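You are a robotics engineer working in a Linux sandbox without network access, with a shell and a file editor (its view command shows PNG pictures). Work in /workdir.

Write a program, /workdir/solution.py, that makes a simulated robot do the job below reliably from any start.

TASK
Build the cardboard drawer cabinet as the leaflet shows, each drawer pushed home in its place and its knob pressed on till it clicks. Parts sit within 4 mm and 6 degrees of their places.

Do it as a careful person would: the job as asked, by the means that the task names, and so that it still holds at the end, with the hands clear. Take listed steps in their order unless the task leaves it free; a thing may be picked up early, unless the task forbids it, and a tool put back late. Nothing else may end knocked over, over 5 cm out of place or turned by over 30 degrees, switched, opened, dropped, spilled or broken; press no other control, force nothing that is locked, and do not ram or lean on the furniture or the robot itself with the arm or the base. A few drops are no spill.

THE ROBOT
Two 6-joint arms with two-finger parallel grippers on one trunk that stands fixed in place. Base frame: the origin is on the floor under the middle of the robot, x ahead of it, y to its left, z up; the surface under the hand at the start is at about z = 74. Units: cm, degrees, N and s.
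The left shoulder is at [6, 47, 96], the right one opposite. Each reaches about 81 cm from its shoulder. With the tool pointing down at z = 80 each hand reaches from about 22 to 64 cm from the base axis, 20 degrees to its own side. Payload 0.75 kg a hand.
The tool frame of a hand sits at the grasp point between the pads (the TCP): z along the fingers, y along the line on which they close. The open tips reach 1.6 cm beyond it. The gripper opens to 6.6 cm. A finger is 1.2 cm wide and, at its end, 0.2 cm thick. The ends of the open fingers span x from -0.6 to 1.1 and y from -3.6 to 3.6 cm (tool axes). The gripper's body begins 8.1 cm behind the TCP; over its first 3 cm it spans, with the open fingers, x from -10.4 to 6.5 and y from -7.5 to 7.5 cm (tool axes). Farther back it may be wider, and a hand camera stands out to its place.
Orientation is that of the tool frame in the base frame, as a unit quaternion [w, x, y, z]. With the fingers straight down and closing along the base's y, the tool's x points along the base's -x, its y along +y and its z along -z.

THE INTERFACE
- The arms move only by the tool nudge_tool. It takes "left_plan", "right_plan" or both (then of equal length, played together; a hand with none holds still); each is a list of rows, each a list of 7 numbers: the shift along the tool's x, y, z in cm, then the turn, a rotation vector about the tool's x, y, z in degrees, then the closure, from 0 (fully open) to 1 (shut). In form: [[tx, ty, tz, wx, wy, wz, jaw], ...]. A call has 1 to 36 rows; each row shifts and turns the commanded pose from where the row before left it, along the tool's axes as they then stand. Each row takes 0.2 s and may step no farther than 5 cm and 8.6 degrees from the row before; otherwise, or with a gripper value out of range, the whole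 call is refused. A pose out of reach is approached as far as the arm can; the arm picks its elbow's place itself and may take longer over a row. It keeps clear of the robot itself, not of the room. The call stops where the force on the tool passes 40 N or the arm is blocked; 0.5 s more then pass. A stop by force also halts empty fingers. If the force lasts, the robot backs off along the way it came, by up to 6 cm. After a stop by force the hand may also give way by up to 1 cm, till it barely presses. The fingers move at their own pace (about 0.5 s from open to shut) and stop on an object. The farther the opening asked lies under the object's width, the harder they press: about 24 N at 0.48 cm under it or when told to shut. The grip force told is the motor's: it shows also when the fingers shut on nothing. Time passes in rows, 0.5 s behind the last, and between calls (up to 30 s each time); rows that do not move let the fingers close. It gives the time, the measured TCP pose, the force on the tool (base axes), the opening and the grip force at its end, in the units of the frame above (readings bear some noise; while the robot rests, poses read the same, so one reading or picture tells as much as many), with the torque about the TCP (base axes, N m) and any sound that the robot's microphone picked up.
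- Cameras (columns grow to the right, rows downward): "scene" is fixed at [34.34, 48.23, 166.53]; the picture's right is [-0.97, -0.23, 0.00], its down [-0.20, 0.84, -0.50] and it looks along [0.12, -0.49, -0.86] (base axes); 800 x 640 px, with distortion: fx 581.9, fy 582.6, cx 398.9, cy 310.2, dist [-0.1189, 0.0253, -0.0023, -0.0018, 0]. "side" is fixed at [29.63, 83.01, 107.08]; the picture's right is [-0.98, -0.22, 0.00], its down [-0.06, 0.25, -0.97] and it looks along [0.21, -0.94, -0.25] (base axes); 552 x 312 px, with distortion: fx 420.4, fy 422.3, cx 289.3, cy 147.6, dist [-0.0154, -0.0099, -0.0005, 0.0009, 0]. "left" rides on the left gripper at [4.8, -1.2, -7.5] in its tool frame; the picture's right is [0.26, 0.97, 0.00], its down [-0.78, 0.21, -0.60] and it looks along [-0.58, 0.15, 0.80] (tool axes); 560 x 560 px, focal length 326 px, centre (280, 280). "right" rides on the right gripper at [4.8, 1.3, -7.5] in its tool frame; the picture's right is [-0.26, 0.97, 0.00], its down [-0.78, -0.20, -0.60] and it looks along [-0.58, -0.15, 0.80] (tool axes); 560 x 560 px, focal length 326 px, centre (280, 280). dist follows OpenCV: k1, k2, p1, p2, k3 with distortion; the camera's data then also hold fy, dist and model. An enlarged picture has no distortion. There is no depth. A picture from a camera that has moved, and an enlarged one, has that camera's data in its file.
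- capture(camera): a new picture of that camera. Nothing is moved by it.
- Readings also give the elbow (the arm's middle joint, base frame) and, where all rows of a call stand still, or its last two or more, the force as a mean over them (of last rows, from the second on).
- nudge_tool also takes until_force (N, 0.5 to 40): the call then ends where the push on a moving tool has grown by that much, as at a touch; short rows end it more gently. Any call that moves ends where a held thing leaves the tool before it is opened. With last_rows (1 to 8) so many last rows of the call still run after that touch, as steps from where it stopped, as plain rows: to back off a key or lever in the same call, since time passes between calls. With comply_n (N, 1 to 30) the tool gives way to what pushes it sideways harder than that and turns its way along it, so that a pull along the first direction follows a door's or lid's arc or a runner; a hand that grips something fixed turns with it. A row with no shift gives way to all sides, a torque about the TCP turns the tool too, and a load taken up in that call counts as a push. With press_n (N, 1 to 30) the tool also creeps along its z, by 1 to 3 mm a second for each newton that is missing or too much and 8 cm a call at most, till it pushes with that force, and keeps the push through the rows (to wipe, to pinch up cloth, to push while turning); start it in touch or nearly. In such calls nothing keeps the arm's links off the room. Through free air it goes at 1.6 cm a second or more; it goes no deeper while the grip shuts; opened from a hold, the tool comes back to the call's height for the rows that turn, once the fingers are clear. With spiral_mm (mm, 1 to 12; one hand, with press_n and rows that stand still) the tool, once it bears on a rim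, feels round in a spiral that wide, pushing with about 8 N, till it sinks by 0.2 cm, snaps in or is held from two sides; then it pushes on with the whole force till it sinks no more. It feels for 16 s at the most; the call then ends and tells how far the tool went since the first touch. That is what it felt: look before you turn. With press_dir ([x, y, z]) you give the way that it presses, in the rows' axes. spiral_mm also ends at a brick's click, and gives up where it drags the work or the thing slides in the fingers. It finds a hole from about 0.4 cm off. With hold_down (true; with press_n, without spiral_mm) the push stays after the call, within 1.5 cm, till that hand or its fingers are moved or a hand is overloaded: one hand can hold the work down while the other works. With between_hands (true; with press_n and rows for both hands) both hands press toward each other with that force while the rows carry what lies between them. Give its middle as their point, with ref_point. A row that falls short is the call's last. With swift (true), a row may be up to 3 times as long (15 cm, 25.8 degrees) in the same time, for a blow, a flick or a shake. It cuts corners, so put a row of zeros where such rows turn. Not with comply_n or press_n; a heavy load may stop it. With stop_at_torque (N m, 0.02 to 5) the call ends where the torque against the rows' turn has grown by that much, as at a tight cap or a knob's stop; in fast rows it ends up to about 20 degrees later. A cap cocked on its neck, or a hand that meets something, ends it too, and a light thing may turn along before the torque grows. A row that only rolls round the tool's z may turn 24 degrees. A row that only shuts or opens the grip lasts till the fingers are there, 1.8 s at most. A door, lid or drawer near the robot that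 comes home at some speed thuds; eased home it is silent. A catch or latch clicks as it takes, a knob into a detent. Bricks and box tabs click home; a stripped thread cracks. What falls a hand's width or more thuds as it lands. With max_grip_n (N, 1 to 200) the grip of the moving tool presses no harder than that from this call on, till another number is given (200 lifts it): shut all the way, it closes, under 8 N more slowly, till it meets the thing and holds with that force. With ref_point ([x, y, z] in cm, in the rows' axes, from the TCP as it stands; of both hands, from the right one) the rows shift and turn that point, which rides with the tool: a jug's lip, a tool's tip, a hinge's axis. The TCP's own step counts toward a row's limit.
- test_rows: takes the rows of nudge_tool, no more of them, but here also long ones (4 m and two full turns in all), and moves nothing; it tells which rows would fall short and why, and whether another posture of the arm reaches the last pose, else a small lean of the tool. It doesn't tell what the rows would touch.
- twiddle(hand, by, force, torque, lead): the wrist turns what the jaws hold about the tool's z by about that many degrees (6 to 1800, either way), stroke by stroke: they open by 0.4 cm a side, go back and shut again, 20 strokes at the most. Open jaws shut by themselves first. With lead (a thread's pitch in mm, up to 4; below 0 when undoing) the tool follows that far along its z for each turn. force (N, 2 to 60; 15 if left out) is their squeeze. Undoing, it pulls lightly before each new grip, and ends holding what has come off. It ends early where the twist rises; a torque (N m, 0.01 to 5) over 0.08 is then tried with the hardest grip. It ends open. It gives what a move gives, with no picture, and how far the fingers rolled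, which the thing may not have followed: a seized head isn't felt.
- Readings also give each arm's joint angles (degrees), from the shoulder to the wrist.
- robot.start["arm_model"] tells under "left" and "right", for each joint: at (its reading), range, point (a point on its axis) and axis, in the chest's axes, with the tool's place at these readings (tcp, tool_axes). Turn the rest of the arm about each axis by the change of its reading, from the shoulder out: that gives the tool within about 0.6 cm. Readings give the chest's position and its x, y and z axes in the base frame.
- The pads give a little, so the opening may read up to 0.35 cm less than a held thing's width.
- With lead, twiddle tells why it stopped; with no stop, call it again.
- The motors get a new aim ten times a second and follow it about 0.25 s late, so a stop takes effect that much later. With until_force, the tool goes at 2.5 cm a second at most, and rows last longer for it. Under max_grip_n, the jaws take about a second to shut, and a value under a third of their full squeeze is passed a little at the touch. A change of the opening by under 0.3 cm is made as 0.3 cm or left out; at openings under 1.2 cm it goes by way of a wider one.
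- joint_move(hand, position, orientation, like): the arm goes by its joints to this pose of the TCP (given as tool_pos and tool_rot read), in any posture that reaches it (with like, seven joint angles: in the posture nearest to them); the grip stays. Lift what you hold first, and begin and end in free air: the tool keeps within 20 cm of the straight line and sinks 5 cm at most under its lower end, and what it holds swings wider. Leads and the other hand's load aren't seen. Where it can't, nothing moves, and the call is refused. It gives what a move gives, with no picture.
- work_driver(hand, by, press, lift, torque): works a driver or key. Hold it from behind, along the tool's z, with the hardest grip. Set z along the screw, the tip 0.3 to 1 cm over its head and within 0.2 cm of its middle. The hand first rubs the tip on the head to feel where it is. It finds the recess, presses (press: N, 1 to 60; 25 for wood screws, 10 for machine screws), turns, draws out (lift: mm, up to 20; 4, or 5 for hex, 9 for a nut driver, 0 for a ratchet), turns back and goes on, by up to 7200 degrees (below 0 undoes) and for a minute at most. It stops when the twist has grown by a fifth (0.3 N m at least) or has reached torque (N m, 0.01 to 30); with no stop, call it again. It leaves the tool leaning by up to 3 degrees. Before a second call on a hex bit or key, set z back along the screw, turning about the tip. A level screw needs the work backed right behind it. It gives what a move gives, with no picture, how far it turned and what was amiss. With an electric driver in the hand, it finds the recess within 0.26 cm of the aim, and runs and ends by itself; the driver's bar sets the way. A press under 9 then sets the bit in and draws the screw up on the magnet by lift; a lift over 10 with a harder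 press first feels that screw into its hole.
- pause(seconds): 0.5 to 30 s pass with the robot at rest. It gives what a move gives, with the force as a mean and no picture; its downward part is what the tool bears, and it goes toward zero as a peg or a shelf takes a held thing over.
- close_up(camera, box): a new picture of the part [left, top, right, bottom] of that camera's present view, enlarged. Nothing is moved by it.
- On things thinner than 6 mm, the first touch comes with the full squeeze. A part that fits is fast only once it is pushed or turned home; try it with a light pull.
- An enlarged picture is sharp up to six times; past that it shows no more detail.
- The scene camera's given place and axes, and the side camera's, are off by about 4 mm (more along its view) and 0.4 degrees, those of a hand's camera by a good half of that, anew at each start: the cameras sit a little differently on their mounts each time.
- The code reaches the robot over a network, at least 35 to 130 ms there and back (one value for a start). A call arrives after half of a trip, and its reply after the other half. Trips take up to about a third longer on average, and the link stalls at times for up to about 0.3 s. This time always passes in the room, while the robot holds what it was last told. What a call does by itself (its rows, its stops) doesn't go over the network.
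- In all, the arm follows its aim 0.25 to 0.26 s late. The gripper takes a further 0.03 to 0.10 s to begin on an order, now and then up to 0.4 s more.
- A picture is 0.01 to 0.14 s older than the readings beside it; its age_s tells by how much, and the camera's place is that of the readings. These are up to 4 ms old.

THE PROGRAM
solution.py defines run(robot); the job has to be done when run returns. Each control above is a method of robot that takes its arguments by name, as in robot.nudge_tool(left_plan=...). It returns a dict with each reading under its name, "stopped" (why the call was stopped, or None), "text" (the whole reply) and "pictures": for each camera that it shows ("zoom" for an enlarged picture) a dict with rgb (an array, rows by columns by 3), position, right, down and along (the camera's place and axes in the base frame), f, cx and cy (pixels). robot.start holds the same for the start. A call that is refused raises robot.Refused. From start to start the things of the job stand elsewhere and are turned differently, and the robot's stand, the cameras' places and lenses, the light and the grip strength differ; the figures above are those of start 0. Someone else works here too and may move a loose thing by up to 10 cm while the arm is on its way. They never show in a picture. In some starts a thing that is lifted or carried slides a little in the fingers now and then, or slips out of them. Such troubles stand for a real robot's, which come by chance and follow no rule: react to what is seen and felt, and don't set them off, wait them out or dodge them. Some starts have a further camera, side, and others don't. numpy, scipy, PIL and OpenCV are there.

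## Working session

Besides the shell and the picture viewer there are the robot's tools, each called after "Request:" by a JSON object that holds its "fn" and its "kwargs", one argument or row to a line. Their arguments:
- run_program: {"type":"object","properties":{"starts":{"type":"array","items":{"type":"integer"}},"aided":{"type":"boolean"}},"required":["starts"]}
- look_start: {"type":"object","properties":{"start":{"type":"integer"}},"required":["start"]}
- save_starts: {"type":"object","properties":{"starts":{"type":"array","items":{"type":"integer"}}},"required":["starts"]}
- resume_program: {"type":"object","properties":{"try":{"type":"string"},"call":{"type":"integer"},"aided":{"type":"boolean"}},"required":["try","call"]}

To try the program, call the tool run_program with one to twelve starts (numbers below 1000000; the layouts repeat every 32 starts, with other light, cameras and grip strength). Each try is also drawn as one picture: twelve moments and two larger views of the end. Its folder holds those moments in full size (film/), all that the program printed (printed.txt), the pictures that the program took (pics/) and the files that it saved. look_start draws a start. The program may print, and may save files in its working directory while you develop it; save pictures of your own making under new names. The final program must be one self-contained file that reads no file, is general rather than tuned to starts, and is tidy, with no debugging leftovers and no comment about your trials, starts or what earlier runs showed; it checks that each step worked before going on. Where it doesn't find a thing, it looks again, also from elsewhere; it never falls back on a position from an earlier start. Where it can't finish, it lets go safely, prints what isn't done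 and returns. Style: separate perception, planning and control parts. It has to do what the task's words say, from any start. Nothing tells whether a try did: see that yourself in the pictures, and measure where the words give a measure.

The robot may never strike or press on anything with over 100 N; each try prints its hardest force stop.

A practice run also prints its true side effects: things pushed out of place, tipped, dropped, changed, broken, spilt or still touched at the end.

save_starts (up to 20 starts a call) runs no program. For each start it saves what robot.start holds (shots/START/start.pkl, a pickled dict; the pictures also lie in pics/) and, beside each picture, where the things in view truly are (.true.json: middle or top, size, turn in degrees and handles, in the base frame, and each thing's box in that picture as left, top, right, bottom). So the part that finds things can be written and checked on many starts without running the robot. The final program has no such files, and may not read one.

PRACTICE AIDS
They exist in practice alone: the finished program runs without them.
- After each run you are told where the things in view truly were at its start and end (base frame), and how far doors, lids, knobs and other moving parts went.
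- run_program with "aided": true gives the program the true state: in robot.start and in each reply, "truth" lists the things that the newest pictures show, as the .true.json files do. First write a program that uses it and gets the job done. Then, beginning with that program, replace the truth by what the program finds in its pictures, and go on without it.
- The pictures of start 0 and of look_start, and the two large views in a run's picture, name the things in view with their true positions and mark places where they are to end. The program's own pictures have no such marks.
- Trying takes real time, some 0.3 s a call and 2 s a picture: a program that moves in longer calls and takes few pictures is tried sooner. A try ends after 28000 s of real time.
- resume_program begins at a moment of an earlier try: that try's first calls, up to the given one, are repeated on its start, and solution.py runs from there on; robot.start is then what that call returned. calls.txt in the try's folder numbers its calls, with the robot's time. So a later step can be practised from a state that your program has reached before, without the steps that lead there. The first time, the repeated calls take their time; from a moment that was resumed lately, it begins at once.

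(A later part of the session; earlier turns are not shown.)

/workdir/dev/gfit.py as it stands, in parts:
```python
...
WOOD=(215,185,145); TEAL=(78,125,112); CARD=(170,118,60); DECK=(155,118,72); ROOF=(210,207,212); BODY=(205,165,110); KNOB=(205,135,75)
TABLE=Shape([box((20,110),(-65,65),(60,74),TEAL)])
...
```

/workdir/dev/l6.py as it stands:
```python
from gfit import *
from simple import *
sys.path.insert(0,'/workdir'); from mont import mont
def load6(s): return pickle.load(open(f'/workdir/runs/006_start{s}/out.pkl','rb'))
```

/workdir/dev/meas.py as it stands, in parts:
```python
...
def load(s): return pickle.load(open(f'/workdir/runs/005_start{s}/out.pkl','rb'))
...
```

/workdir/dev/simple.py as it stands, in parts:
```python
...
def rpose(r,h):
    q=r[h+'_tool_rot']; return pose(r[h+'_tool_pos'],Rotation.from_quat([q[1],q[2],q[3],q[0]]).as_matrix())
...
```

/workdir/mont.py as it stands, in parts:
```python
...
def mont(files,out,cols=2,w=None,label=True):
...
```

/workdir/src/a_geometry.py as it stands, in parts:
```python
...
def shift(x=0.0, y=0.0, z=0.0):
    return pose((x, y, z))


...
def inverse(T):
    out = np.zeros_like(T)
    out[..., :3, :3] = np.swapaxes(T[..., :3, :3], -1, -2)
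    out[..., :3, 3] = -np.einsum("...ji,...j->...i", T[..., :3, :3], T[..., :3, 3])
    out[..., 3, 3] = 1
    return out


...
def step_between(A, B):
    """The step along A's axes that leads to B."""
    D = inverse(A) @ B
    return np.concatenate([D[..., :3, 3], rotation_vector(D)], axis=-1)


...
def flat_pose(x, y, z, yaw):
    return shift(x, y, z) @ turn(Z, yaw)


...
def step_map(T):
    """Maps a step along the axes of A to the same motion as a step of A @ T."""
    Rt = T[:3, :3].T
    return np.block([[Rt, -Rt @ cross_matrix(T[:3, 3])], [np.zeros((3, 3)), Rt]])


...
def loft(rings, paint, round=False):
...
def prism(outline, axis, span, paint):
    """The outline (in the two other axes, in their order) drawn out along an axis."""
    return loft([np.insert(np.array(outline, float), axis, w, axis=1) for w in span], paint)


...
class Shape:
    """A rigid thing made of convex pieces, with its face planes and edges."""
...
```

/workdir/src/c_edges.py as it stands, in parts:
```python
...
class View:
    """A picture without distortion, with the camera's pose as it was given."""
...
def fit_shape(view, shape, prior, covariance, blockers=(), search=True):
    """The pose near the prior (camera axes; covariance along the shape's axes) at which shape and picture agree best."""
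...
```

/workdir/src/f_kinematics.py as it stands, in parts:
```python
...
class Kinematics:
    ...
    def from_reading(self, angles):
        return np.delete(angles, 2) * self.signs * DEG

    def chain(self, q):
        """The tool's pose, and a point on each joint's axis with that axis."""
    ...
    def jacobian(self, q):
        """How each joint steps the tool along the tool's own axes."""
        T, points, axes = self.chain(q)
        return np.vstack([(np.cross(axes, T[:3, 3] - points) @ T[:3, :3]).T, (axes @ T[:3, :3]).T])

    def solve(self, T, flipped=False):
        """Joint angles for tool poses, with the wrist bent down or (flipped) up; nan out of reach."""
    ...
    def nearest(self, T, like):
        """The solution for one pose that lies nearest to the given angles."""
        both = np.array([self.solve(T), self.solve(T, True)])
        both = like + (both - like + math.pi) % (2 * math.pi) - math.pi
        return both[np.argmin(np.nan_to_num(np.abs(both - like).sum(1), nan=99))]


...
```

```bash
cd /workdir/dev && cat > p6.py <<'E'
from l6 import *
def rail(inner,out,thick,z0,h,sh,flat):
    return [(inner,z0),(inner+out*thick,z0),(inner+out*thick,z0+h),(inner+out*(thick-flat),z0+h),(inner,z0+sh)]
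def make(H,g,t,h,sh,fl,y0,y1,sy,sh2,sth,sw,st,by,bg,ih,ish,ix0,ix1,oh,osh,ox,ex,eh,esh,wx,W,D):
    S=[box((-W,W),(-D,D),(0,H),WOOD)]
    for x in (-wx,0,wx):
        for s in (-1,1): S.append(prism(rail(x+s*g,s,t,H,h,sh,fl),1,(y0,y1),WOOD))
        S.append(prism(rail(sy,-1,st,H,sth,sh2,fl),0,(x-sw,x+sw),WOOD))
    for s in (-1,1):
        S.append(prism(rail(by-bg,-1,t,H,ih,ish,fl),0,(s*ix0,s*ix1),WOOD))
        S.append(prism(rail(s*ex,s,st,H,eh,esh,fl),1,(by-sw,by+sw),WOOD))
    S.append(prism(rail(by+bg,1,t,H,oh,osh,fl),0,(-ox,ox),WOOD))
    return Shape(S)
P=dict(H=1.7,g=.345,t=.37,h=1.12,sh=.73,fl=.14,y0=-4.53,y1=3.63,sy=-5.03,sh2=.5,sth=.87,sw=.3,st=.37,by=4.5,bg=.34,ih=1.44,ish=1.05,ix0=1.3,ix1=8.3,oh=1.44,osh=1.05,ox=10,ex=10.0,eh=1.12,esh=.73,wx=9.6,W=10.6,D=5.65)
DARK=(38,38,40)
def fingers(w=3.3,g=.08):
    return Shape([loft([[(-.2-g,s*(w-g),1.55+g),(.8+g,s*(w-g),1.55+g),(.8+g,s*(w+.2),1.55+g),(-.2-g,s*(w+.2),1.55+g)],[(-2.1,s*(w-g),-8),(3.2,s*(w-g),-8),(3.2,s*(w+2.8),-8),(-2.1,s*(w+2.8),-8)]],DARK) for s in (-1,1)])
FING=fingers()
def tr(o,n): return [t for t in o['truth'] if t['name']==n][0]
if __name__=='__main__':
    sh=make(**P); out=[]
    for s in (0,19,5,23):
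        o=load6(s); t=tr(o,'cabinet plinth'); W=flat_pose(*t['centre'][:2],74,t['yaw'])
        for e in o['log']:
            if e['tag'][:4] not in('plin','play'): continue
            v=View(e['pic'],'right'); R=rpose(e['r'],'right'); T0=inverse(v.given)@W
            cov=np.diag(np.array([.6,.6,.6,.05,.05,.05])**2); A=step_map(inverse(R)@W); cov=A@cov@A.T
            t0=time.time(); bl=[(FING,inverse(v.given)@R),(TABLE,inverse(v.given)@shift(z=-1.5))]
            f=fit_shape(v,sh,T0,cov,bl)
            C=W@inverse(f.pose); H=C@inverse(v.given)@R; d=step_between(R,H)
            print(s,e['tag'],'%.2f %d %.2fs'%(f.support,f.count,time.time()-t0),d[:3].round(2),(d[3:]/DEG).round(1))
            out.append(dict(s=s,e=e,f=f,H=H,R=R,W=W,d=d))
    pickle.dump(out,open('p6.pkl','wb'))
E
python p6.py
```

```text
0 plinth 0.53 456 0.12s [ 0.04 -0.27  0.37] [-0.6  1.1 -2.9]
0 plinth 0.53 461 0.12s [-0.13 -0.28  0.37] [-0.4  1.4 -3. ]
0 plinth 0.51 460 0.11s [-0.18 -0.3   0.39] [-0.4  1.4 -3. ]
0 plinth 0.54 464 0.11s [-0.22 -0.31  0.36] [-0.4  1.5 -3.1]
0 plinth 0.56 404 0.12s [-0.3  -0.3   0.36] [ 0.3  1.4 -3.1]
0 plinth 0.60 461 0.12s [-0.29 -0.37  0.35] [ 0.5  1.  -2.8]
0 plinth 0.64 460 0.12s [-0.22 -0.51  0.44] [ 0.7  0.8 -2.8]
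0 plinth 0.55 463 0.12s [-0.39 -0.59  0.42] [ 0.6  0.7 -2.5]
0 plinth 0.54 464 0.12s [-0.31 -0.58  0.52] [ 0.5  1.5 -2.8]
0 plinth 0.59 459 0.12s [-0.1  -0.42  0.55] [-0.3  1.9 -3.2]
0 plinth 0.51 445 0.12s [ 0.2  -0.28  0.48] [-0.7  1.4 -2.9]
0 plinth 0.56 462 0.12s [ 0.18 -0.09  0.49] [-1.1  1.2 -2.9]
0 plinth 0.44 442 0.11s [-0.16 -0.1   0.34] [-0.8  1.2 -3.4]
0 plinth 0.43 460 0.12s [-0.02 -0.24  0.24] [-1.4  0.3 -3. ]
0 plinth 0.42 465 0.12s [-0.11 -0.51  0.06] [-2.7  0.2 -3.7]
0 plinth 0.44 441 0.12s [-0.04 -0.17  0.28] [-1.6 -0.2 -3.3]
0 plinth 0.42 473 0.12s [-0.23 -0.26  0.09] [-1.8  1.1 -3.6]
0 plinth 0.47 464 0.12s [-0.23 -0.08  0.26] [-0.8  1.1 -3.6]
0 plinth 0.43 462 0.12s [-0.13 -0.21  0.19] [-1.3 -0.3 -3.3]
0 plinth 0.44 451 0.12s [ 0.09 -0.37  0.18] [-2.1 -1.2 -3.1]
0 plinth 0.51 456 0.11s [-0.22 -0.22 -0.06] [-0.7 -1.1 -3.4]
0 plinth 0.46 466 0.11s [-0.09 -0.27  0.21] [-0.5 -0.1 -2.7]
0 play0+1 0.45 467 0.08s [-0.11 -0.13  0.33] [-0.9  0.9 -2.6]
0 play0-1 0.45 465 0.08s [-0.12 -0.16  0.32] [-1.   0.8 -2.6]
0 play1+1 0.46 464 0.07s [-0.13 -0.16  0.37] [-0.9  0.8 -2.7]
0 play1-1 0.46 465 0.08s [-0.1  -0.21  0.41] [-1.   0.7 -2.7]
0 play2+1 0.46 464 0.08s [-0.12 -0.17  0.37] [-1.   0.7 -2.7]
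0 play2-1 0.44 468 0.08s [-0.13 -0.21  0.35] [-1.   0.7 -2.7]
0 play3+1 0.45 466 0.07s [-0.12 -0.15  0.37] [-0.9  0.8 -2.6]
0 play3-1 0.45 464 0.07s [-0.14 -0.15  0.38] [-0.9  0.8 -2.7]
0 play4+1 0.44 466 0.07s [-0.14 -0.08  0.36] [-0.7  0.8 -2.7]
0 play4-1 0.43 467 0.07s [-0.13 -0.05  0.38] [-0.7  0.8 -2.6]
0 play5+1 0.45 468 0.07s [-0.15 -0.12  0.32] [-0.9  1.  -2.7]
0 play5-1 0.44 466 0.07s [-0.12 -0.14  0.31] [-1.   0.8 -2.7]
19 plinth 0.49 457 0.06s [-0.4   0.32  0.38] [ 0.2 -0.5  1.6]
19 plinth 0.48 447 0.09s [-0.28  0.31  0.35] [-0.1 -0.5  1.8]
19 plinth 0.45 457 0.09s [-0.36  0.34  0.37] [ 0.5 -0.6  1.8]
19 plinth 0.47 476 0.08s [-0.46  0.45  0.35] [ 0.9 -0.4  1.8]
19 plinth 0.49 466 0.09s [-0.44  0.32  0.35] [ 0.1 -0.4  2.1]
19 plinth 0.53 463 0.09s [-0.3   0.41  0.3 ] [-0.3 -1.   1.9]
19 plinth 0.54 463 0.06s [-0.37  0.32  0.33] [-0.5 -0.7  2. ]
19 plinth 0.48 474 0.07s [-0.26  0.12  0.43] [-1.3 -1.   2. ]
19 plinth 0.50 463 0.09s [-0.3   0.31  0.32] [-0.1 -0.9  2.1]
19 plinth 0.45 473 0.09s [-0.32  0.11  0.44] [-1.2 -0.5  2.4]
19 plinth 0.53 468 0.09s [-0.11  0.44  0.2 ] [-0.8  0.1  1.9]
19 plinth 0.60 463 0.06s [0.14 0.43 0.03] [-1.   0.9  2. ]
19 plinth 0.57 450 0.08s [ 0.06  0.18 -0.03] [-1.   1.1  2.3]
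19 plinth 0.50 450 0.10s [-0.56  0.63  0.13] [-0.5 -1.2  1.7]
19 plinth 0.49 464 0.14s [-0.47  0.21  0.35] [0.5 0.1 1.5]
19 plinth 0.44 458 0.11s [-0.36  0.07  0.47] [0.4 0.9 1.8]
19 plinth 0.47 462 0.12s [-0.34  0.1   0.48] [0.6 0.6 2. ]
19 plinth 0.39 451 0.11s [-0.36  0.12  0.47] [0.6 1.3 2.1]
19 plinth 0.33 477 0.13s [-0.64 -0.13  0.34] [0.4 1.8 2.2]
19 plinth 0.48 447 0.12s [-0.44  0.14  0.37] [1.2 0.2 2.3]
19 plinth 0.39 466 0.12s [-0.34  0.06  0.7 ] [1.5 0.4 2.2]
19 plinth 0.43 458 0.11s [0.03 0.19 0.61] [1.  1.3 2. ]
19 play0+1 0.50 465 0.09s [-0.45  0.34  0.4 ] [ 0.7 -0.4  1.6]
19 play0-1 0.50 466 0.09s [-0.46  0.34  0.38] [ 0.7 -0.3  1.6]
19 play1+1 0.50 466 0.08s [-0.46  0.37  0.44] [ 0.7 -0.4  1.5]
19 play1-1 0.49 467 0.08s [-0.44  0.34  0.41] [ 0.7 -0.3  1.6]
19 play2+1 0.49 465 0.09s [-0.45  0.35  0.46] [ 0.7 -0.4  1.6]
19 play2-1 0.49 465 0.09s [-0.45  0.34  0.44] [ 0.7 -0.5  1.5]
19 play3+1 0.49 465 0.09s [-0.45  0.39  0.42] [ 0.8 -0.3  1.6]
19 play3-1 0.48 465 0.09s [-0.45  0.37  0.41] [ 0.8 -0.4  1.6]
19 play4+1 0.49 465 0.09s [-0.43  0.38  0.41] [ 0.8 -0.3  1.6]
19 play4-1 0.49 466 0.09s [-0.47  0.4   0.46] [ 0.8 -0.4  1.6]
19 play5+1 0.49 467 0.09s [-0.45  0.39  0.43] [ 0.8 -0.4  1.6]
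19 play5-1 0.49 465 0.10s [-0.46  0.34  0.4 ] [ 0.7 -0.4  1.6]
5 plinth 0.53 471 0.12s [-0.34 -0.06  0.21] [-1.9  1.4  4.1]
5 plinth 0.47 466 0.12s [-0.04 -0.06  0.4 ] [-2.3  0.9  3.7]
5 plinth 0.45 469 0.08s [-0.16 -0.02  0.27] [-2.5  1.2  3.3]
5 plinth 0.50 466 0.13s [-0.15 -0.03  0.42] [-1.9  1.3  3.7]
5 plinth 0.45 467 0.11s [-0.03  0.05  0.43] [-1.5  1.5  3.6]
5 plinth 0.49 455 0.12s [-0.04 -0.01  0.47] [-1.4  1.6  3.5]
5 plinth 0.46 467 0.08s [-0.04 -0.16  0.35] [-1.7  1.9  3.5]
5 plinth 0.44 469 0.11s [ 0.04 -0.18  0.5 ] [-2.2  1.3  3.6]
5 plinth 0.48 461 0.08s [ 0.1  -0.15  0.56] [-1.2  1.8  3.4]
5 plinth 0.47 458 0.08s [-0.04 -0.24  0.39] [-1.   2.2  3.6]
5 plinth 0.49 462 0.08s [ 0.02 -0.09  0.49] [-0.8  2.   3.8]
5 plinth 0.49 463 0.11s [-0.08 -0.15  0.51] [-0.2  2.5  3.3]
5 plinth 0.50 466 0.12s [-0.04 -0.12  0.54] [-1.1  2.3  3.3]
5 plinth 0.54 456 0.11s [-0.16 -0.4   0.55] [0.4 1.9 3.8]
5 plinth 0.46 458 0.11s [ 0.   -0.27  0.55] [-0.9  1.3  4.4]
5 plinth 0.47 449 0.11s [-0.09 -0.22  0.35] [-1.7 -0.5  4.3]
5 plinth 0.47 463 0.11s [-0.33 -0.01  0.23] [-1.5 -0.6  3.8]
5 plinth 0.46 436 0.10s [-0.03  0.01  0.33] [-1.8 -1.   3.3]
5 plinth 0.43 443 0.09s [-0.27  0.4   0.45] [ 1.3 -1.4  2.9]
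5 plinth 0.45 455 0.08s [-0.14  0.14  0.53] [-1.1 -2.1  3.1]
5 plinth 0.37 457 0.06s [-0.4   0.22  0.58] [ 0.1 -1.8  3.5]
5 plinth 0.42 469 0.06s [-0.18  0.04  0.57] [-1.9 -1.8  2.6]
5 play0+1 0.45 464 0.06s [-0.28  0.09  0.76] [-1.4  0.2  4.3]
5 play0-1 0.46 465 0.06s [-0.3   0.09  0.71] [-1.4  0.4  4.4]
5 play1+1 0.46 463 0.06s [-0.25  0.14  0.77] [-1.4  0.2  4.4]
5 play1-1 0.47 460 0.06s [-0.25  0.12  0.77] [-1.3  0.2  4.4]
5 play2+1 0.47 462 0.07s [-0.26  0.1   0.74] [-1.4  0.3  4.3]
5 play2-1 0.46 466 0.06s [-0.18 -0.14  0.28] [-2.2  0.8  4.2]
5 play3+1 0.46 463 0.09s [-0.23  0.14  0.83] [-1.2  0.1  4.4]
5 play3-1 0.47 459 0.09s [-0.25  0.1   0.83] [-1.4  0.1  4.4]
5 play4+1 0.47 465 0.08s [-0.3   0.09  0.81] [-1.4  0.2  4.3]
5 play4-1 0.47 464 0.09s [-0.25  0.11  0.82] [-1.3  0.2  4.3]
5 play5+1 0.47 463 0.08s [-0.28  0.1   0.78] [-1.4  0.2  4.3]
5 play5-1 0.47 460 0.08s [-0.26  0.12  0.88] [-1.3  0.   4.3]
23 plinth 0.49 448 0.10s [-0.21 -0.05  0.2 ] [-0.8  1.3  2.1]
23 plinth 0.50 465 0.10s [ 0.02 -0.03  0.31] [-0.6  0.7  2.2]
23 plinth 0.53 437 0.11s [-0.11 -0.08  0.28] [-0.5  1.   2.1]
23 plinth 0.60 449 0.11s [0.05 0.03 0.42] [-0.4  1.4  2. ]
23 plinth 0.56 456 0.11s [-0.05 -0.07  0.38] [-0.1  1.2  2.1]
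23 plinth 0.52 468 0.08s [-0.02  0.13  0.47] [0.3 1.4 2. ]
23 plinth 0.56 462 0.08s [-0.01 -0.16  0.53] [0.3 0.8 2.2]
23 plinth 0.53 466 0.11s [0.01 0.06 0.4 ] [-0.3  1.2  2.1]
23 plinth 0.49 466 0.08s [-0.19 -0.14  0.16] [-1.   1.1  2.2]
23 plinth 0.49 460 0.08s [-0.28 -0.   -0.12] [-1.4  1.3  2. ]
23 plinth 0.43 470 0.11s [-0.05  0.03  0.25] [-0.9  0.7  2.4]
23 plinth 0.44 445 0.11s [ 0.04 -0.09  0.22] [-0.9  0.6  2.4]
23 plinth 0.49 450 0.08s [-0.24 -0.1   0.12] [-0.8  1.   2.4]
23 plinth 0.41 472 0.12s [-0.07 -0.01  0.19] [-1.2 -0.4  2. ]
23 plinth 0.44 472 0.11s [-0.22  0.05  0.28] [-0.9  0.   2.1]
23 plinth 0.47 453 0.11s [-0.11 -0.04  0.26] [-0.5  0.9  1.9]
23 plinth 0.55 452 0.11s [-0.19 -0.29  0.36] [-0.5  1.4  2.2]
23 plinth 0.56 462 0.12s [-0.15 -0.17  0.36] [0.4 1.  2. ]
23 plinth 0.50 461 0.12s [-0.22 -0.19  0.35] [0.5 0.9 2.3]
23 plinth 0.52 463 0.11s [-0.11 -0.17  0.37] [0.9 0.8 2.2]
23 plinth 0.57 466 0.12s [-0.33 -0.22  0.36] [0.6 0.4 2.2]
23 plinth 0.46 457 0.12s [-0.52 -0.19 -0.01] [-0.6  1.3  2. ]
23 play0+1 0.54 464 0.08s [-0.13 -0.03  0.28] [-0.4  1.2  2.4]
23 play0-1 0.54 460 0.08s [-0.12  0.    0.26] [-0.4  1.3  2.3]
23 play1+1 0.55 458 0.08s [-0.12 -0.04  0.22] [-0.4  1.3  2.3]
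23 play1-1 0.54 461 0.09s [-0.13 -0.01  0.27] [-0.4  1.2  2.4]
23 play2+1 0.55 461 0.08s [-0.12 -0.02  0.29] [-0.4  1.2  2.3]
23 play2-1 0.53 464 0.08s [-0.14 -0.    0.26] [-0.3  1.2  2.2]
23 play3+1 0.54 463 0.08s [-0.11 -0.    0.32] [-0.3  1.2  2.4]
23 play3-1 0.54 460 0.08s [-0.13 -0.01  0.29] [-0.4  1.2  2.3]
23 play4+1 0.55 458 0.08s [-0.14 -0.02  0.25] [-0.4  1.3  2.3]
23 play4-1 0.55 462 0.08s [-0.11 -0.04  0.27] [-0.4  1.2  2.3]
23 play5+1 0.54 462 0.08s [-0.13 -0.02  0.24] [-0.4  1.2  2.4]
23 play5-1 0.55 463 0.08s [-0.11 -0.    0.29] [-0.3  1.2  2.4]
```

```bash
cd /workdir/dev && cat > e6.py <<'E'
from l6 import *
np.set_printoptions(linewidth=200,suppress=True)
out=pickle.load(open('p6.pkl','rb'))
def lever(K,q):
    T,P,A=K.chain(q)
    pts=[(P[0]+P[2])/2,(P[2]+P[3])/2,P[3]+(T[:3,3]-P[3])*.45]; m=[.8,.7,.85]; first=[1,2,5]
    return np.array([sum(m[k]*np.cross(pts[k]-P[j],-Z*9.81)@A[j]/100 for k in range(3) if j<=first[k]) for j in range(6)])
for s in (0,19,5,23):
    O=[x for x in out if x['s']==s and x['e']['tag'] in('plinth','play0+1')]; K=Kinematics('right',load6(s)['start'])
    for name,use in [('const',[]),('offs',['o']),('offs+flex',['o','f']),('offs+gain',['o','g']),('o+f+gain',['o','f','g']),('o+f+sin',['o','f','s']),('o+f+s2',['o','f','s2'])]:
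        rows=[];b=[];Ws=[]
        for x in O:
            q=K.from_reading(x['e']['r']['right_joint angles']); J=K.jacobian(q); tau=lever(K,q)
            B=step_map(inverse(x['R'])@x['W']); Wm=np.linalg.inv(B)
            cols=[(np.eye(6),[.15,.15,.15,.005,.005,.005 if use else .1]),(Wm[:,[0,1,2,5]],[.05,.05,.05,.006])]
            if 'o' in use: cols.append((J,[.02]*5+[.1]))
            if 'f' in use: cols.append(((J*tau)[:,1:5],[.005,.005,.02,.02]))
            if 'g' in use: cols.append((J*(q-[.8,.5,1.3,0,1,0]),[.02]*6))
            if 's' in use: cols.append((np.hstack([J*np.sin(q),J*np.cos(q)]),[.01]*12))
            if 's2' in use: cols.append((np.hstack([J*np.sin(2*q),J*np.cos(2*q)]),[.01]*12))
            rows.append(np.hstack([c for c,_ in cols])); sig=np.concatenate([p for _,p in cols]); b.append(x['d'])
            C=np.linalg.inv(B.T@x['f'].information@B)*1+np.diag([.04,.04,.04,.002,.002,.002])**2; Ws.append(np.linalg.inv(C))
        w=np.ones(len(O))
        for it in range(5):
            H=sum(k*A.T@W@A for k,A,W in zip(w,rows,Ws))+np.diag(1/sig**2); p=np.linalg.solve(H,sum(k*A.T@W@y for k,A,W,y in zip(w,rows,Ws,b)))
            r=np.array([y-A@p for A,y in zip(rows,b)]); chi=np.array([e@W@e for e,W in zip(r,Ws)]); w=1/(1+chi/12)
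        print(s,name.ljust(10),'chi %.1f'%np.median(chi),(1.48*np.median(abs(r),0)*[1,1,1,57.3,57.3,57.3]).round(2),'mount',p[:3].round(2),(p[3:6]/DEG).round(1),(p[10:]/DEG).round(2) if len(p)<27 else '')
E
python e6.py
```

```text
0 const      chi 62.4 [0.17 0.25 0.19 0.98 0.72 0.39] mount [-0.31 -0.17  0.32] [-0.3  0.9 -3.4] []
0 offs       chi 1.3 [0.05 0.06 0.03 0.26 0.16 0.09] mount [-0.22 -0.11  0.05] [-0.1  0.2 -0. ] [-0.57  0.13  0.13  1.34  0.21 -4.17]
0 offs+flex  chi 1.5 [0.05 0.07 0.02 0.24 0.12 0.08] mount [-0.23 -0.12  0.11] [-0.2  0.2 -0. ] [-0.56  0.55 -0.15  1.31  0.26 -4.19 -0.05  0.06  0.35  0.16]
0 offs+gain  chi 1.6 [0.04 0.07 0.03 0.26 0.13 0.08] mount [-0.22 -0.11  0.01] [-0.2  0.2 -0. ] [-0.58  0.32  0.02  1.32  0.19 -4.21 -0.2  -0.33 -0.1  -0.14 -0.02  0.01]
0 o+f+gain   chi 1.5 [0.05 0.07 0.03 0.25 0.13 0.09] mount [-0.21 -0.11  0.  ] [-0.2  0.2 -0. ] [-0.58  0.44 -0.06  1.32  0.1  -4.21 -0.02  0.01  0.3   0.54 -0.27 -0.13  0.05  0.01  0.22  0.  ]
0 o+f+sin    chi 1.5 [0.05 0.07 0.03 0.24 0.16 0.09] mount [-0.21 -0.11  0.  ] [-0.2  0.2 -0. ] 
0 o+f+s2     chi 1.3 [0.05 0.06 0.03 0.25 0.16 0.08] mount [-0.21 -0.11 -0.01] [-0.2  0.2 -0. ] 
19 const      chi 36.1 [0.11 0.16 0.08 1.06 0.85 0.22] mount [-0.19  0.17  0.24] [-0.2 -0.4  1.6] []
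19 offs       chi 3.0 [0.09 0.08 0.06 0.33 0.32 0.12] mount [-0.32  0.13  0.07] [-0.2  0.3  0. ] [ 0.54  0.23  0.19 -1.14 -1.    2.67]
19 offs+flex  chi 2.6 [0.09 0.08 0.03 0.29 0.33 0.06] mount [-0.33  0.14  0.26] [-0.2  0.2  0. ] [ 0.56  0.08 -0.63 -1.18 -0.99  2.69 -0.02  0.31  1.    0.25]
19 offs+gain  chi 2.3 [0.09 0.08 0.01 0.3  0.36 0.09] mount [-0.32  0.13  0.16] [-0.2  0.2  0. ] [ 0.53 -0.01  0.59 -1.17 -1.13  2.65 -0.1  -0.56 -0.48 -0.44 -0.29  0.05]
19 o+f+gain   chi 2.6 [0.1  0.08 0.02 0.28 0.31 0.11] mount [-0.32  0.14  0.16] [-0.2  0.2  0. ] [ 0.52 -0.06  0.53 -1.17 -1.2   2.66  0.01  0.01  0.9   0.59 -0.19 -0.53 -0.4   0.01 -0.07  0.04]
19 o+f+sin    chi 2.7 [0.09 0.08 0.02 0.27 0.31 0.1 ] mount [-0.32  0.14  0.17] [-0.2  0.2  0. ] 
19 o+f+s2     chi 2.6 [0.1  0.09 0.03 0.26 0.3  0.07] mount [-0.31  0.14  0.17] [-0.2  0.2  0. ] 
5 const      chi 54.3 [0.18 0.15 0.17 0.64 1.51 0.37] mount [-0.17 -0.15  0.4 ] [-1.2  0.9  3.8] []
5 offs       chi 2.3 [0.1  0.08 0.09 0.31 0.3  0.09] mount [-0.12 -0.07  0.21] [-0.2  0.2  0. ] [-0.64  0.3  -0.25  2.04  0.28  2.45]
5 offs+flex  chi 2.0 [0.09 0.07 0.08 0.26 0.31 0.11] mount [-0.12 -0.06  0.27] [-0.2  0.2  0. ] [-0.65  0.85 -1.4   2.04  0.29  2.49 -0.07  0.33  0.32 -0.09]
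5 offs+gain  chi 1.9 [0.09 0.07 0.07 0.3  0.32 0.09] mount [-0.11 -0.07  0.19] [-0.2  0.2  0. ] [-0.67  0.45 -0.28  2.03  0.21  2.46 -0.21 -0.69 -0.39 -0.24 -0.16 -0.03]
5 o+f+gain   chi 1.8 [0.09 0.07 0.07 0.29 0.31 0.1 ] mount [-0.11 -0.06  0.21] [-0.2  0.2  0. ] [-0.67  0.46 -0.67  2.03  0.17  2.47 -0.01  0.12  0.16  0.11 -0.19 -0.58 -0.28 -0.14 -0.04 -0.02]
5 o+f+sin    chi 1.7 [0.08 0.07 0.06 0.31 0.3  0.09] mount [-0.12 -0.06  0.2 ] [-0.2  0.2  0. ] 
5 o+f+s2     chi 1.8 [0.08 0.08 0.07 0.31 0.32 0.07] mount [-0.11 -0.05  0.18] [-0.2  0.2  0. ] 
23 const      chi 12.9 [0.11 0.12 0.13 0.61 0.42 0.21] mount [-0.31 -0.08  0.24] [-0.5  0.9  2.1] []
23 offs       chi 1.7 [0.06 0.05 0.07 0.23 0.22 0.09] mount [-0.18 -0.   -0.14] [-0.2  0.3  0. ] [-0.34  0.53 -0.2   0.69  0.43  1.45]
23 offs+flex  chi 1.4 [0.06 0.06 0.05 0.22 0.24 0.1 ] mount [-0.18 -0.   -0.11] [-0.2  0.2  0. ] [-0.35  0.93 -0.43  0.7   0.47  1.46 -0.04  0.04  0.09  0.22]
23 offs+gain  chi 1.3 [0.06 0.06 0.05 0.23 0.23 0.09] mount [-0.18 -0.   -0.16] [-0.2  0.2  0. ] [-0.35  0.72 -0.37  0.69  0.51  1.44 -0.06 -0.26 -0.07 -0.02 -0.16  0.01]
23 o+f+gain   chi 1.3 [0.06 0.07 0.05 0.23 0.23 0.09] mount [-0.18 -0.   -0.16] [-0.2  0.2  0. ] [-0.35  0.73 -0.45  0.69  0.47  1.44 -0.    0.03  0.52  0.04 -0.09 -0.24 -0.03  0.31 -0.1   0.01]
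23 o+f+sin    chi 1.2 [0.06 0.06 0.05 0.22 0.21 0.08] mount [-0.18 -0.   -0.15] [-0.2  0.2  0. ] 
23 o+f+s2     chi 1.2 [0.06 0.06 0.05 0.22 0.21 0.08] mount [-0.18 -0.   -0.15] [-0.2  0.2  0. ] 
```

```bash
cd /workdir/dev && python -c "
from l6 import *
ims=[]
for s in (0,19,5,23):
    o=load6(s)
    ims+=[np.ascontiguousarray((255*(e['pic']['rgb'][::-1,::-1,::-1]/255.)**.75).astype(np.uint8)) for e in o['log'] if e['tag']=='deck']
mont([i[130:] for i in ims[:12]],'/workdir/v/a.png',3,560)
ims=[]
for s in (0,19):
    o=load6(s)
    ims+=[np.ascontiguousarray((255*(e['pic']['rgb'][::-1,::-1,::-1]/255.)**.75).astype(np.uint8)) for e in o['log'] if e['tag'] in('rack','roof')][::2][1:]
mont([i[130:] for i in ims[:12]],'/workdir/v/b.png',3,560)
"
```

```text
(no output)
```

View /workdir/v/a.png

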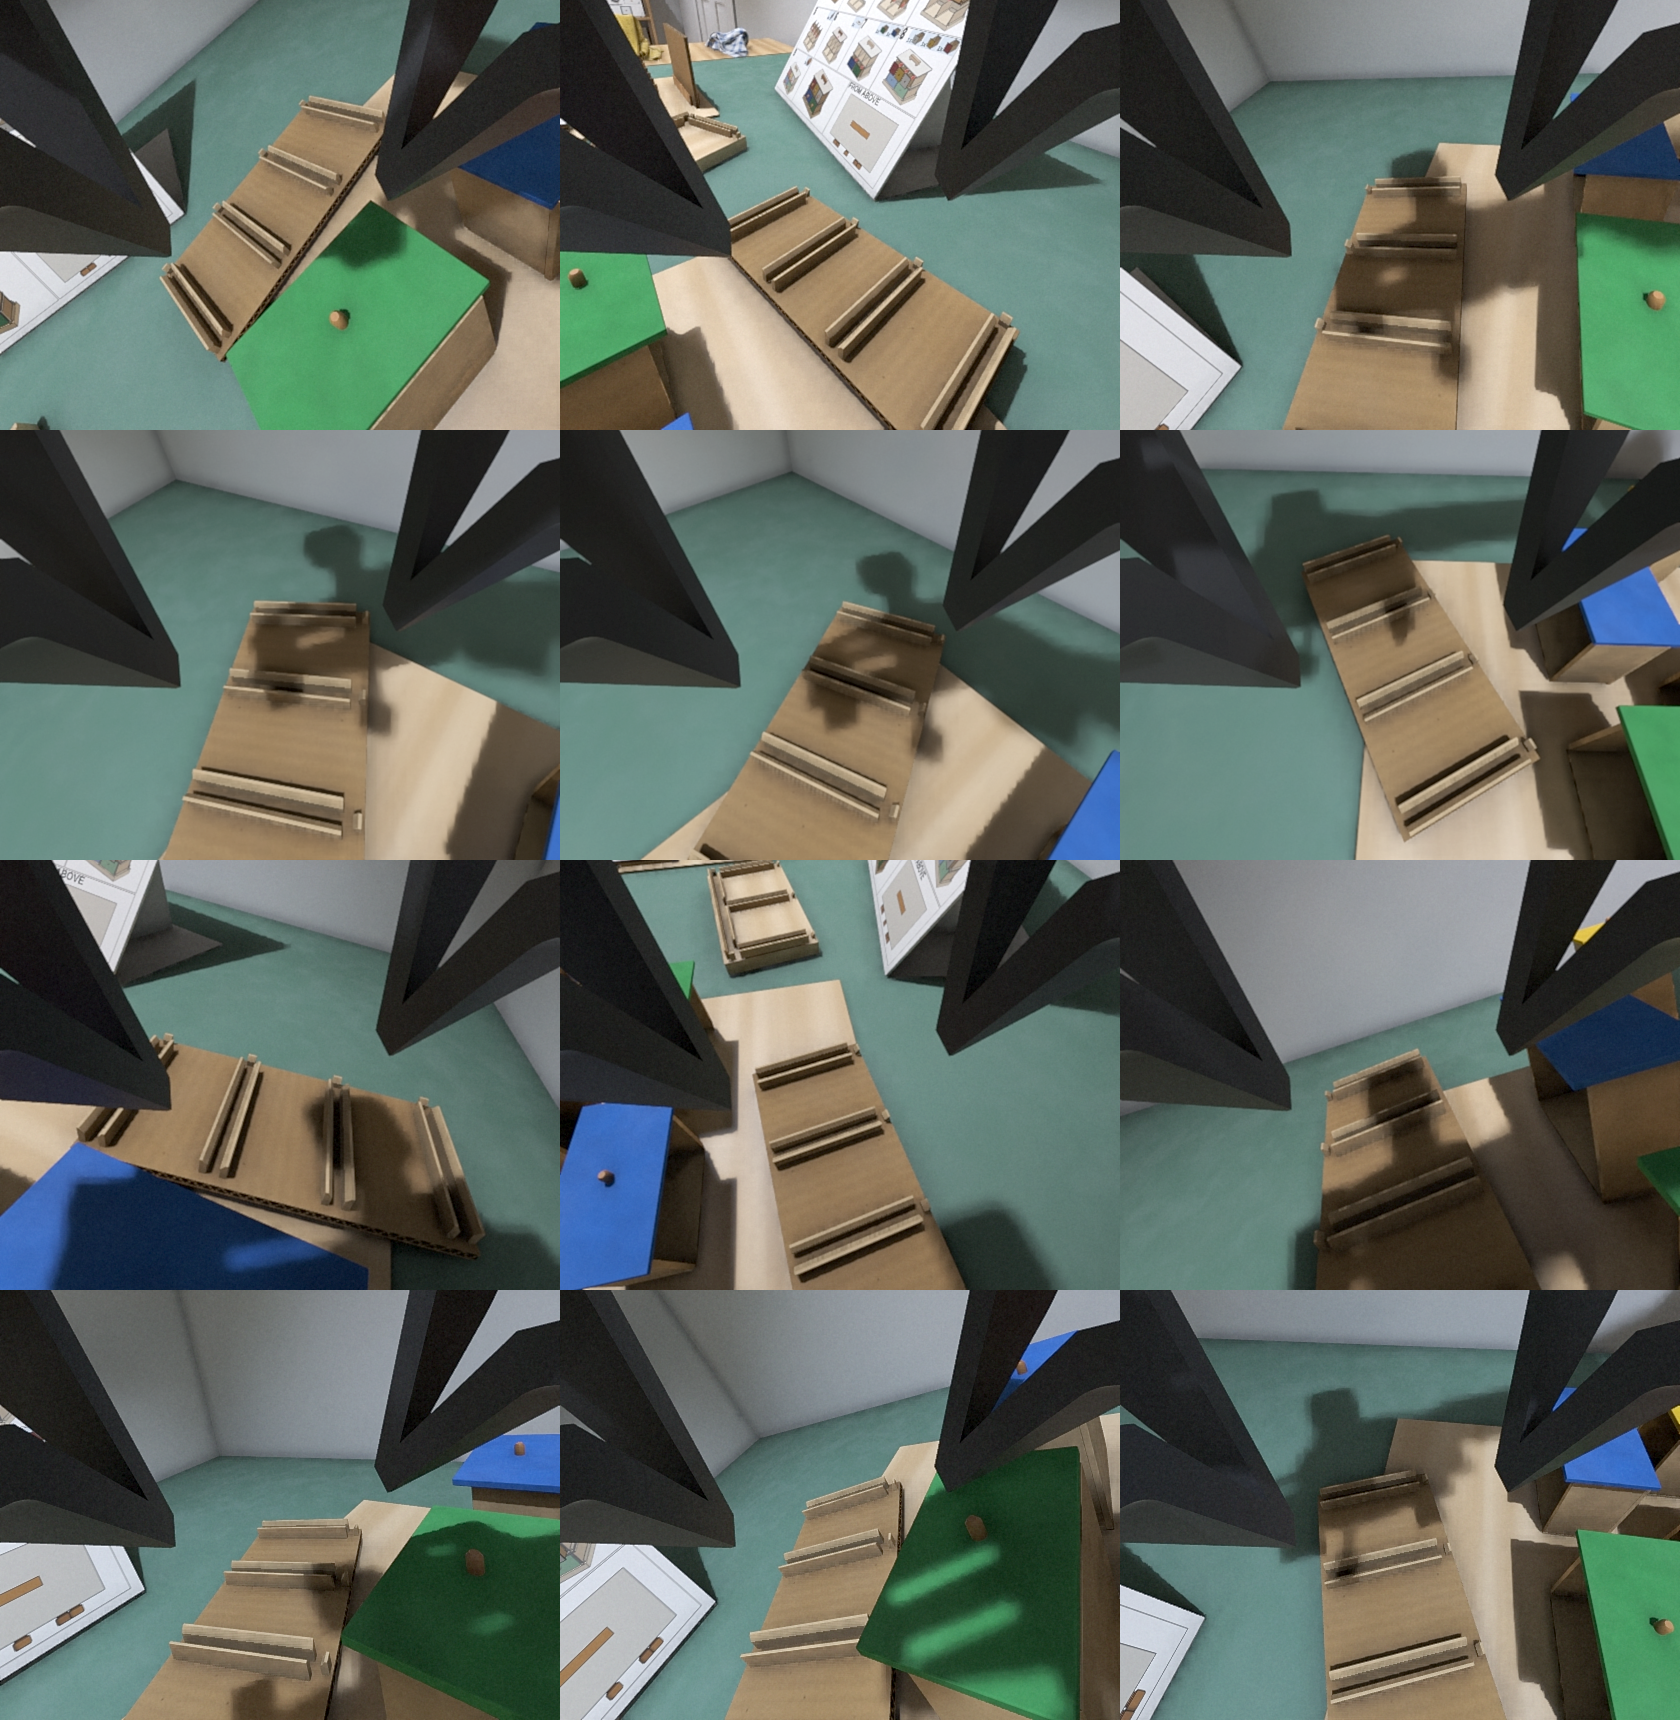

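View /workdir/v/b.png

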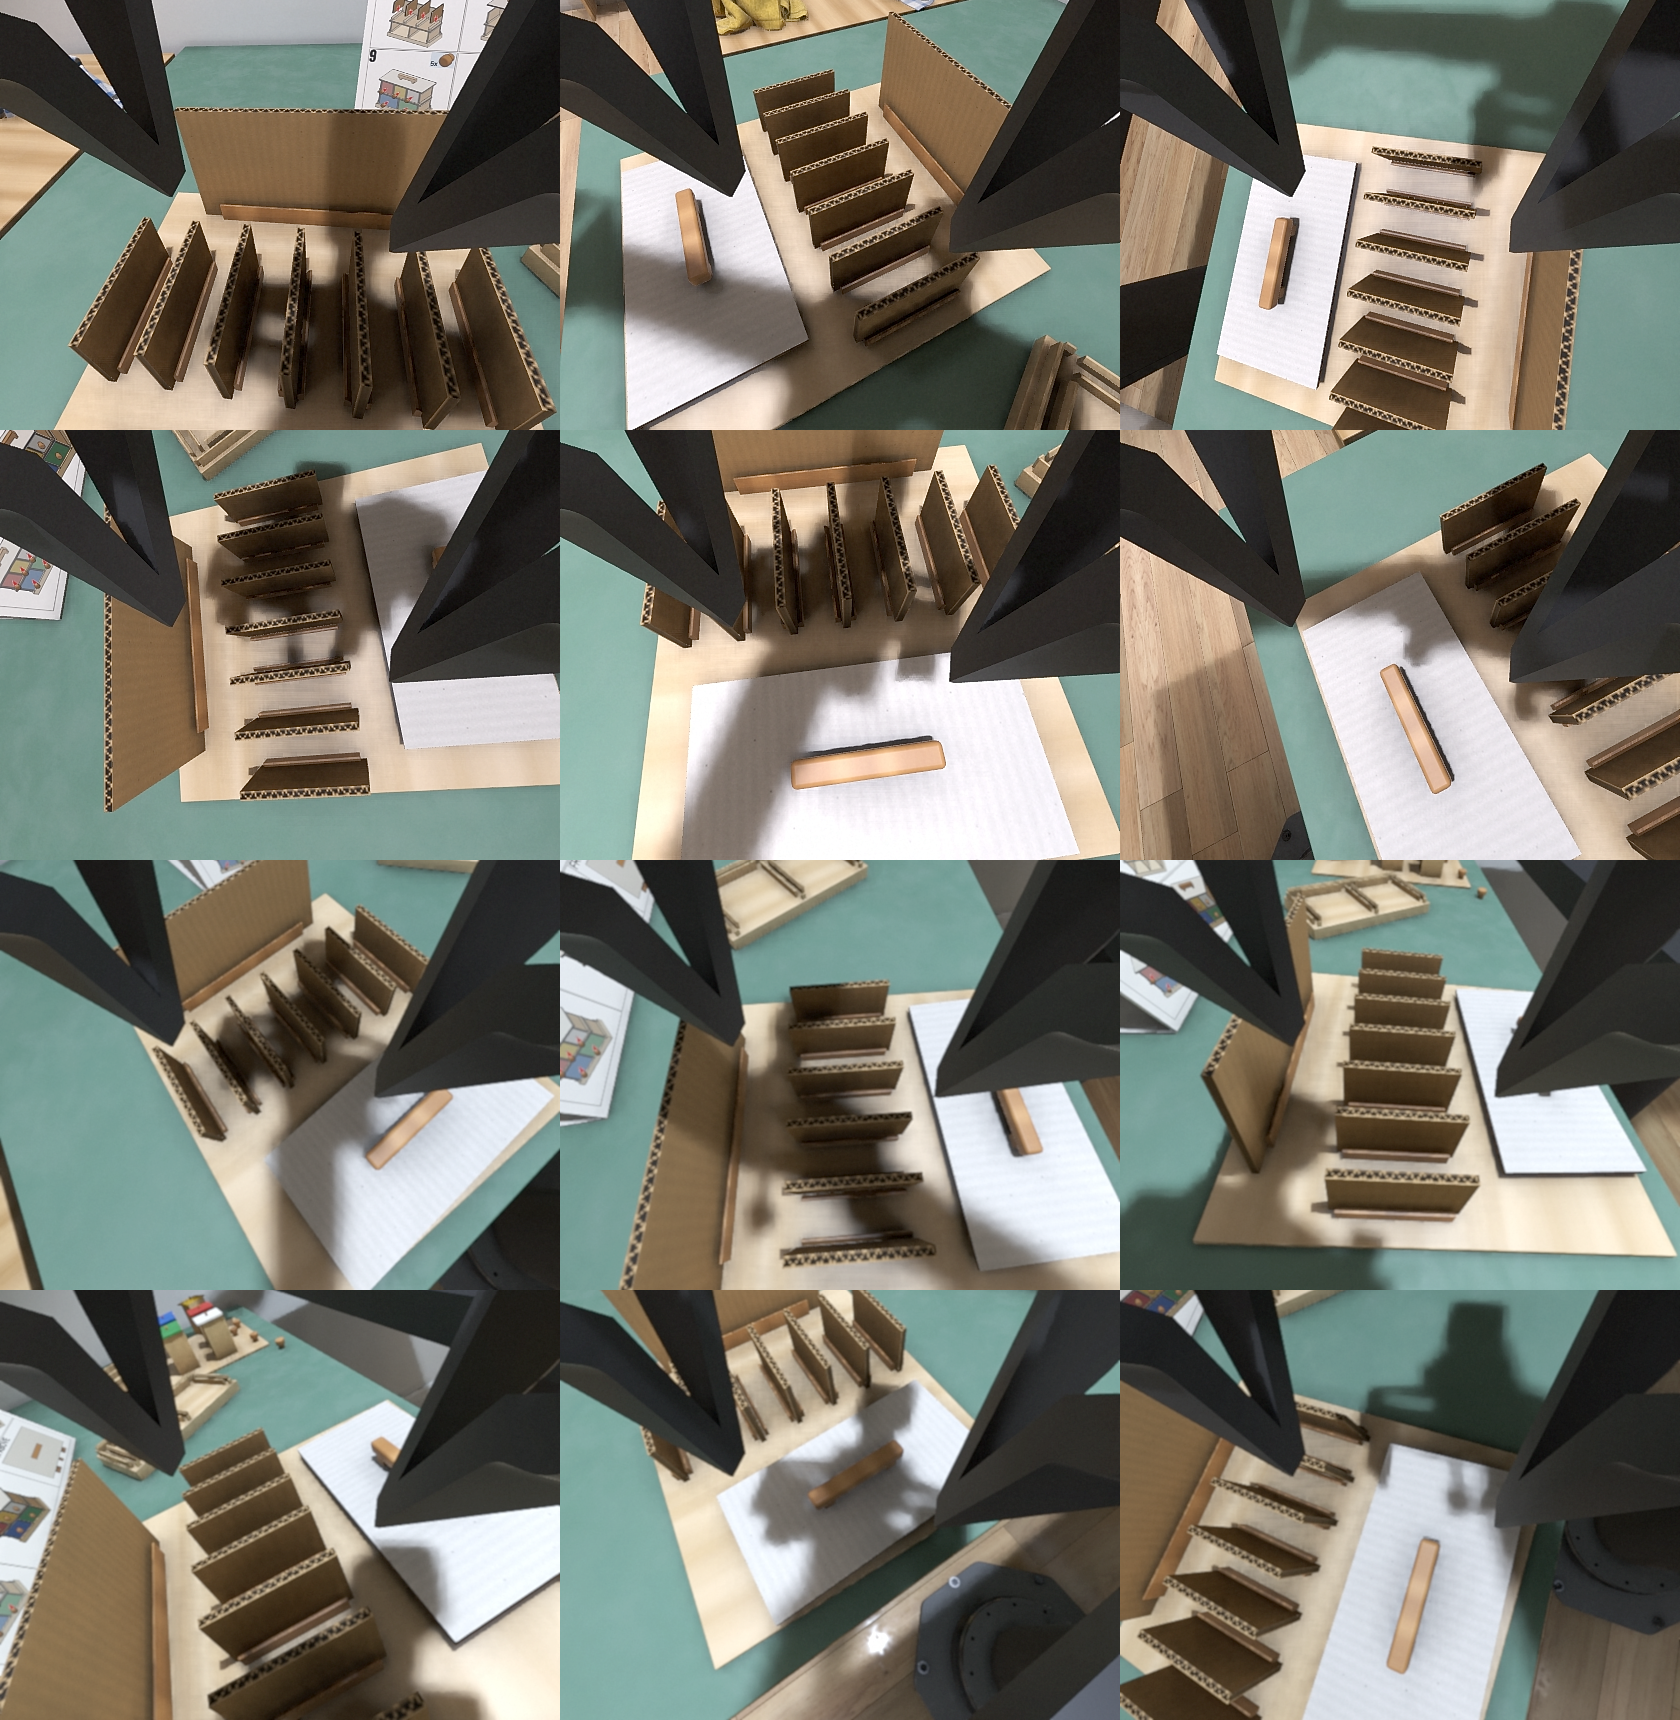

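```bash
cd /workdir/dev && cat > c6.py <<'E'
from l6 import *
np.set_printoptions(linewidth=200,suppress=True)
def lever(K,q):
    T,P,A=K.chain(q)
    pts=[(P[0]+P[2])/2,(P[2]+P[3])/2,P[3]+(T[:3,3]-P[3])*.45]; m=[.8,.7,.85]; first=[1,2,5]
    return np.array([sum(m[k]*np.cross(pts[k]-P[j],-Z*9.81)@A[j]/100 for k in range(3) if j<=first[k]) for j in range(6)])
for s in (0,19,5,23):
    o=load6(s)
    for h in ('right','left'):
        K=Kinematics(h,o['start']); L=[e for e in o['log'] if e['h']==h and e['tag']!='scene']
        Q=np.array([K.nearest(rpose(e['r'],h),e['qc']) for e in L]); C=np.array([e['qc'] for e in L]); E=(Q-C)/DEG; tau=np.array([lever(K,q) for q in Q])
        if h=='right':
            pl=[i for i,e in enumerate(L) if e['tag'][:4]=='play']
            print(s,'play',[(round(E[pl[2*j],j],2),round(E[pl[2*j+1],j],2)) for j in range(6)],tau[pl[0]].round(1))
        if s==0 and h=='right':
            for i in range(1,22): print(((C[i]-C[i-1])/DEG).round(0),E[i].round(2),tau[i,1:5].round(1),L[i]['r'][h+'_ft_force'])
E
python c6.py
```

```text
0 play [(np.float64(-0.07), np.float64(0.26)), (np.float64(1.15), np.float64(-0.47)), (np.float64(0.66), np.float64(-0.86)), (np.float64(-0.28), np.float64(-0.92)), (np.float64(0.59), np.float64(0.52)), (np.float64(0.58), np.float64(-0.26))] [0.  7.1 3.4 0.  0.1 0. ]
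[ 2. -5.  2.  5.  5. 21.] [ 0.03  1.39 -0.25 -0.7  -0.01 -0.05] [7.7 3.6 0.1 0.2] [5.5, 6.4, -1.0]
[ -2.   8. -15.   3.  10.   5.] [ 0.1  -0.23  0.72 -0.89 -0.09 -0.06] [8.2 3.7 0.1 0.2] [-5.4, -8.1, -0.8]
[ 1.  6. -7. -2.  3.  4.] [-0.15 -0.39  0.74 -0.09 -0.04 -0.12] [8.6 3.7 0.1 0.1] [-7.3, -8.4, -1.5]
[-4. -5.  5.  2. -7. 26.] [-0.07  2.37 -1.83 -0.3   1.17 -0.5 ] [8.5 3.7 0.1 0.2] [8.5, 9.5, 1.1]
[  2.  -8.  20.  -4. -18.   5.] [-0.1   1.73 -0.79 -0.44  0.39  0.08] [7.9 3.6 0.1 0.3] [6.2, 6.9, -0.7]
[  3.   1.   5. -15.  -5.   6.] [-0.03  1.1  -0.8  -0.32  0.57  0.15] [7.8 3.6 0.2 0.2] [4.4, 4.9, -0.8]
[  1.  -4.  11.  -3. -12.   9.] [-0.02  1.28 -0.02 -1.01  0.22  0.54] [7.4 3.4 0.2 0.3] [4.6, 6.5, -2.5]
[  5.  11. -24.  -4.  27.  -1.] [ 0.04 -0.1   0.38 -0.24  0.09  0.37] [8.2 3.6 0.3 0.1] [-5.0, -7.0, -0.2]
[  1.  13. -24.   2.  18. -30.] [-0.1   0.4  -0.5  -0.53  0.34 -0.06] [9.  3.6 0.4 0.1] [-6.0, -10.2, 1.1]
[  1. -21.  39.  -7. -23. -28.] [-0.09  1.75 -0.78 -0.52  0.75  0.47] [7.6 3.4 0.3 0. ] [3.1, 6.8, -2.4]
[ -2.   0.  -4.   2.   1. -27.] [ 0.15  1.35 -0.01 -0.48  0.43  0.02] [7.7 3.5 0.3 0.1] [-1.3, -1.4, -2.4]
[-12.  11. -27.  29.  18.  -7.] [ 0.12  0.14 -0.06 -0.79  0.23  0.08] [8.5 3.7 0.1 0.2] [-6.9, -9.1, -3.1]
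[ -5.  -4.   9.   9.  -4. -18.] [ 0.02  1.97 -1.13 -0.83  0.73  0.72] [ 8.3  3.6 -0.   0.2] [9.3, 7.5, 0.1]
[ -1.   9. -20.   0.  22.  -6.] [ 0.11  0.38 -0.68 -0.29  0.41  0.07] [ 8.7  3.6 -0.   0. ] [-9.3, -7.8, -2.7]
[  1.   5.  -0.  -4.  -9. -14.] [-0.12  0.81 -1.41 -0.2   1.34 -0.12] [9.  3.6 0.  0.1] [-8.5, -7.7, -0.1]
[ 1.  0. -6.  3. 11. 33.] [-0.03  1.5  -2.52 -0.62  1.35 -0.56] [8.9 3.5 0.  0. ] [-3.3, -2.9, -1.6]
[ 3. -2.  1. -1.  3. 14.] [ 0.02  2.49 -1.95 -0.39  1.28 -0.45] [ 8.8  3.5  0.  -0. ] [-2.3, -0.8, -2.2]
[-13.  -8.  14.  10. -14. -68.] [ 0.06  0.6  -1.94 -0.44  1.03  0.33] [ 8.5  3.7 -0.1  0.1] [1.8, 1.1, 2.9]
[ 1.  0.  8. -1. -8.  4.] [-0.05  0.32 -0.86 -0.26  0.78 -0.29] [ 8.5  3.6 -0.1  0.1] [0.6, 1.3, 1.4]
[-21.  -1.  15.  44.  -1.   3.] [-0.16 -0.03 -1.53 -0.84  0.77  0.86] [ 8.1  3.3 -0.5 -0.1] [1.3, -0.2, 2.3]
[ 16. -20.  23. -20. -30.  13.] [ 0.02  1.08 -0.35 -0.3   0.34  0.11] [ 6.9  3.5 -0.2  0.2] [6.4, 4.0, -2.3]
19 play [(np.float64(0.0), np.float64(0.13)), (np.float64(1.23), np.float64(-0.28)), (np.float64(0.28), np.float64(-0.47)), (np.float64(0.05), np.float64(-0.22)), (np.float64(0.36), np.float64(-0.09)), (np.float64(0.49), np.float64(-0.29))] [ 0.   5.4  3.2 -0.   0.1 -0. ]
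5 play [(np.float64(0.13), np.float64(0.01)), (np.float64(1.11), np.float64(-0.48)), (np.float64(0.18), np.float64(-0.63)), (np.float64(-0.14), np.float64(-0.21)), (np.float64(0.6), np.float64(-0.12)), (np.float64(0.33), np.float64(-0.31))] [0.  5.8 3.2 0.  0.1 0. ]
23 play [(np.float64(0.31), np.float64(0.14)), (np.float64(0.67), np.float64(-0.49)), (np.float64(-0.0), np.float64(-0.58)), (np.float64(-0.42), np.float64(-0.77)), (np.float64(-0.01), np.float64(-0.45)), (np.float64(0.64), np.float64(0.08))] [ 0.   5.9  3.2  0.   0.1 -0. ]
```

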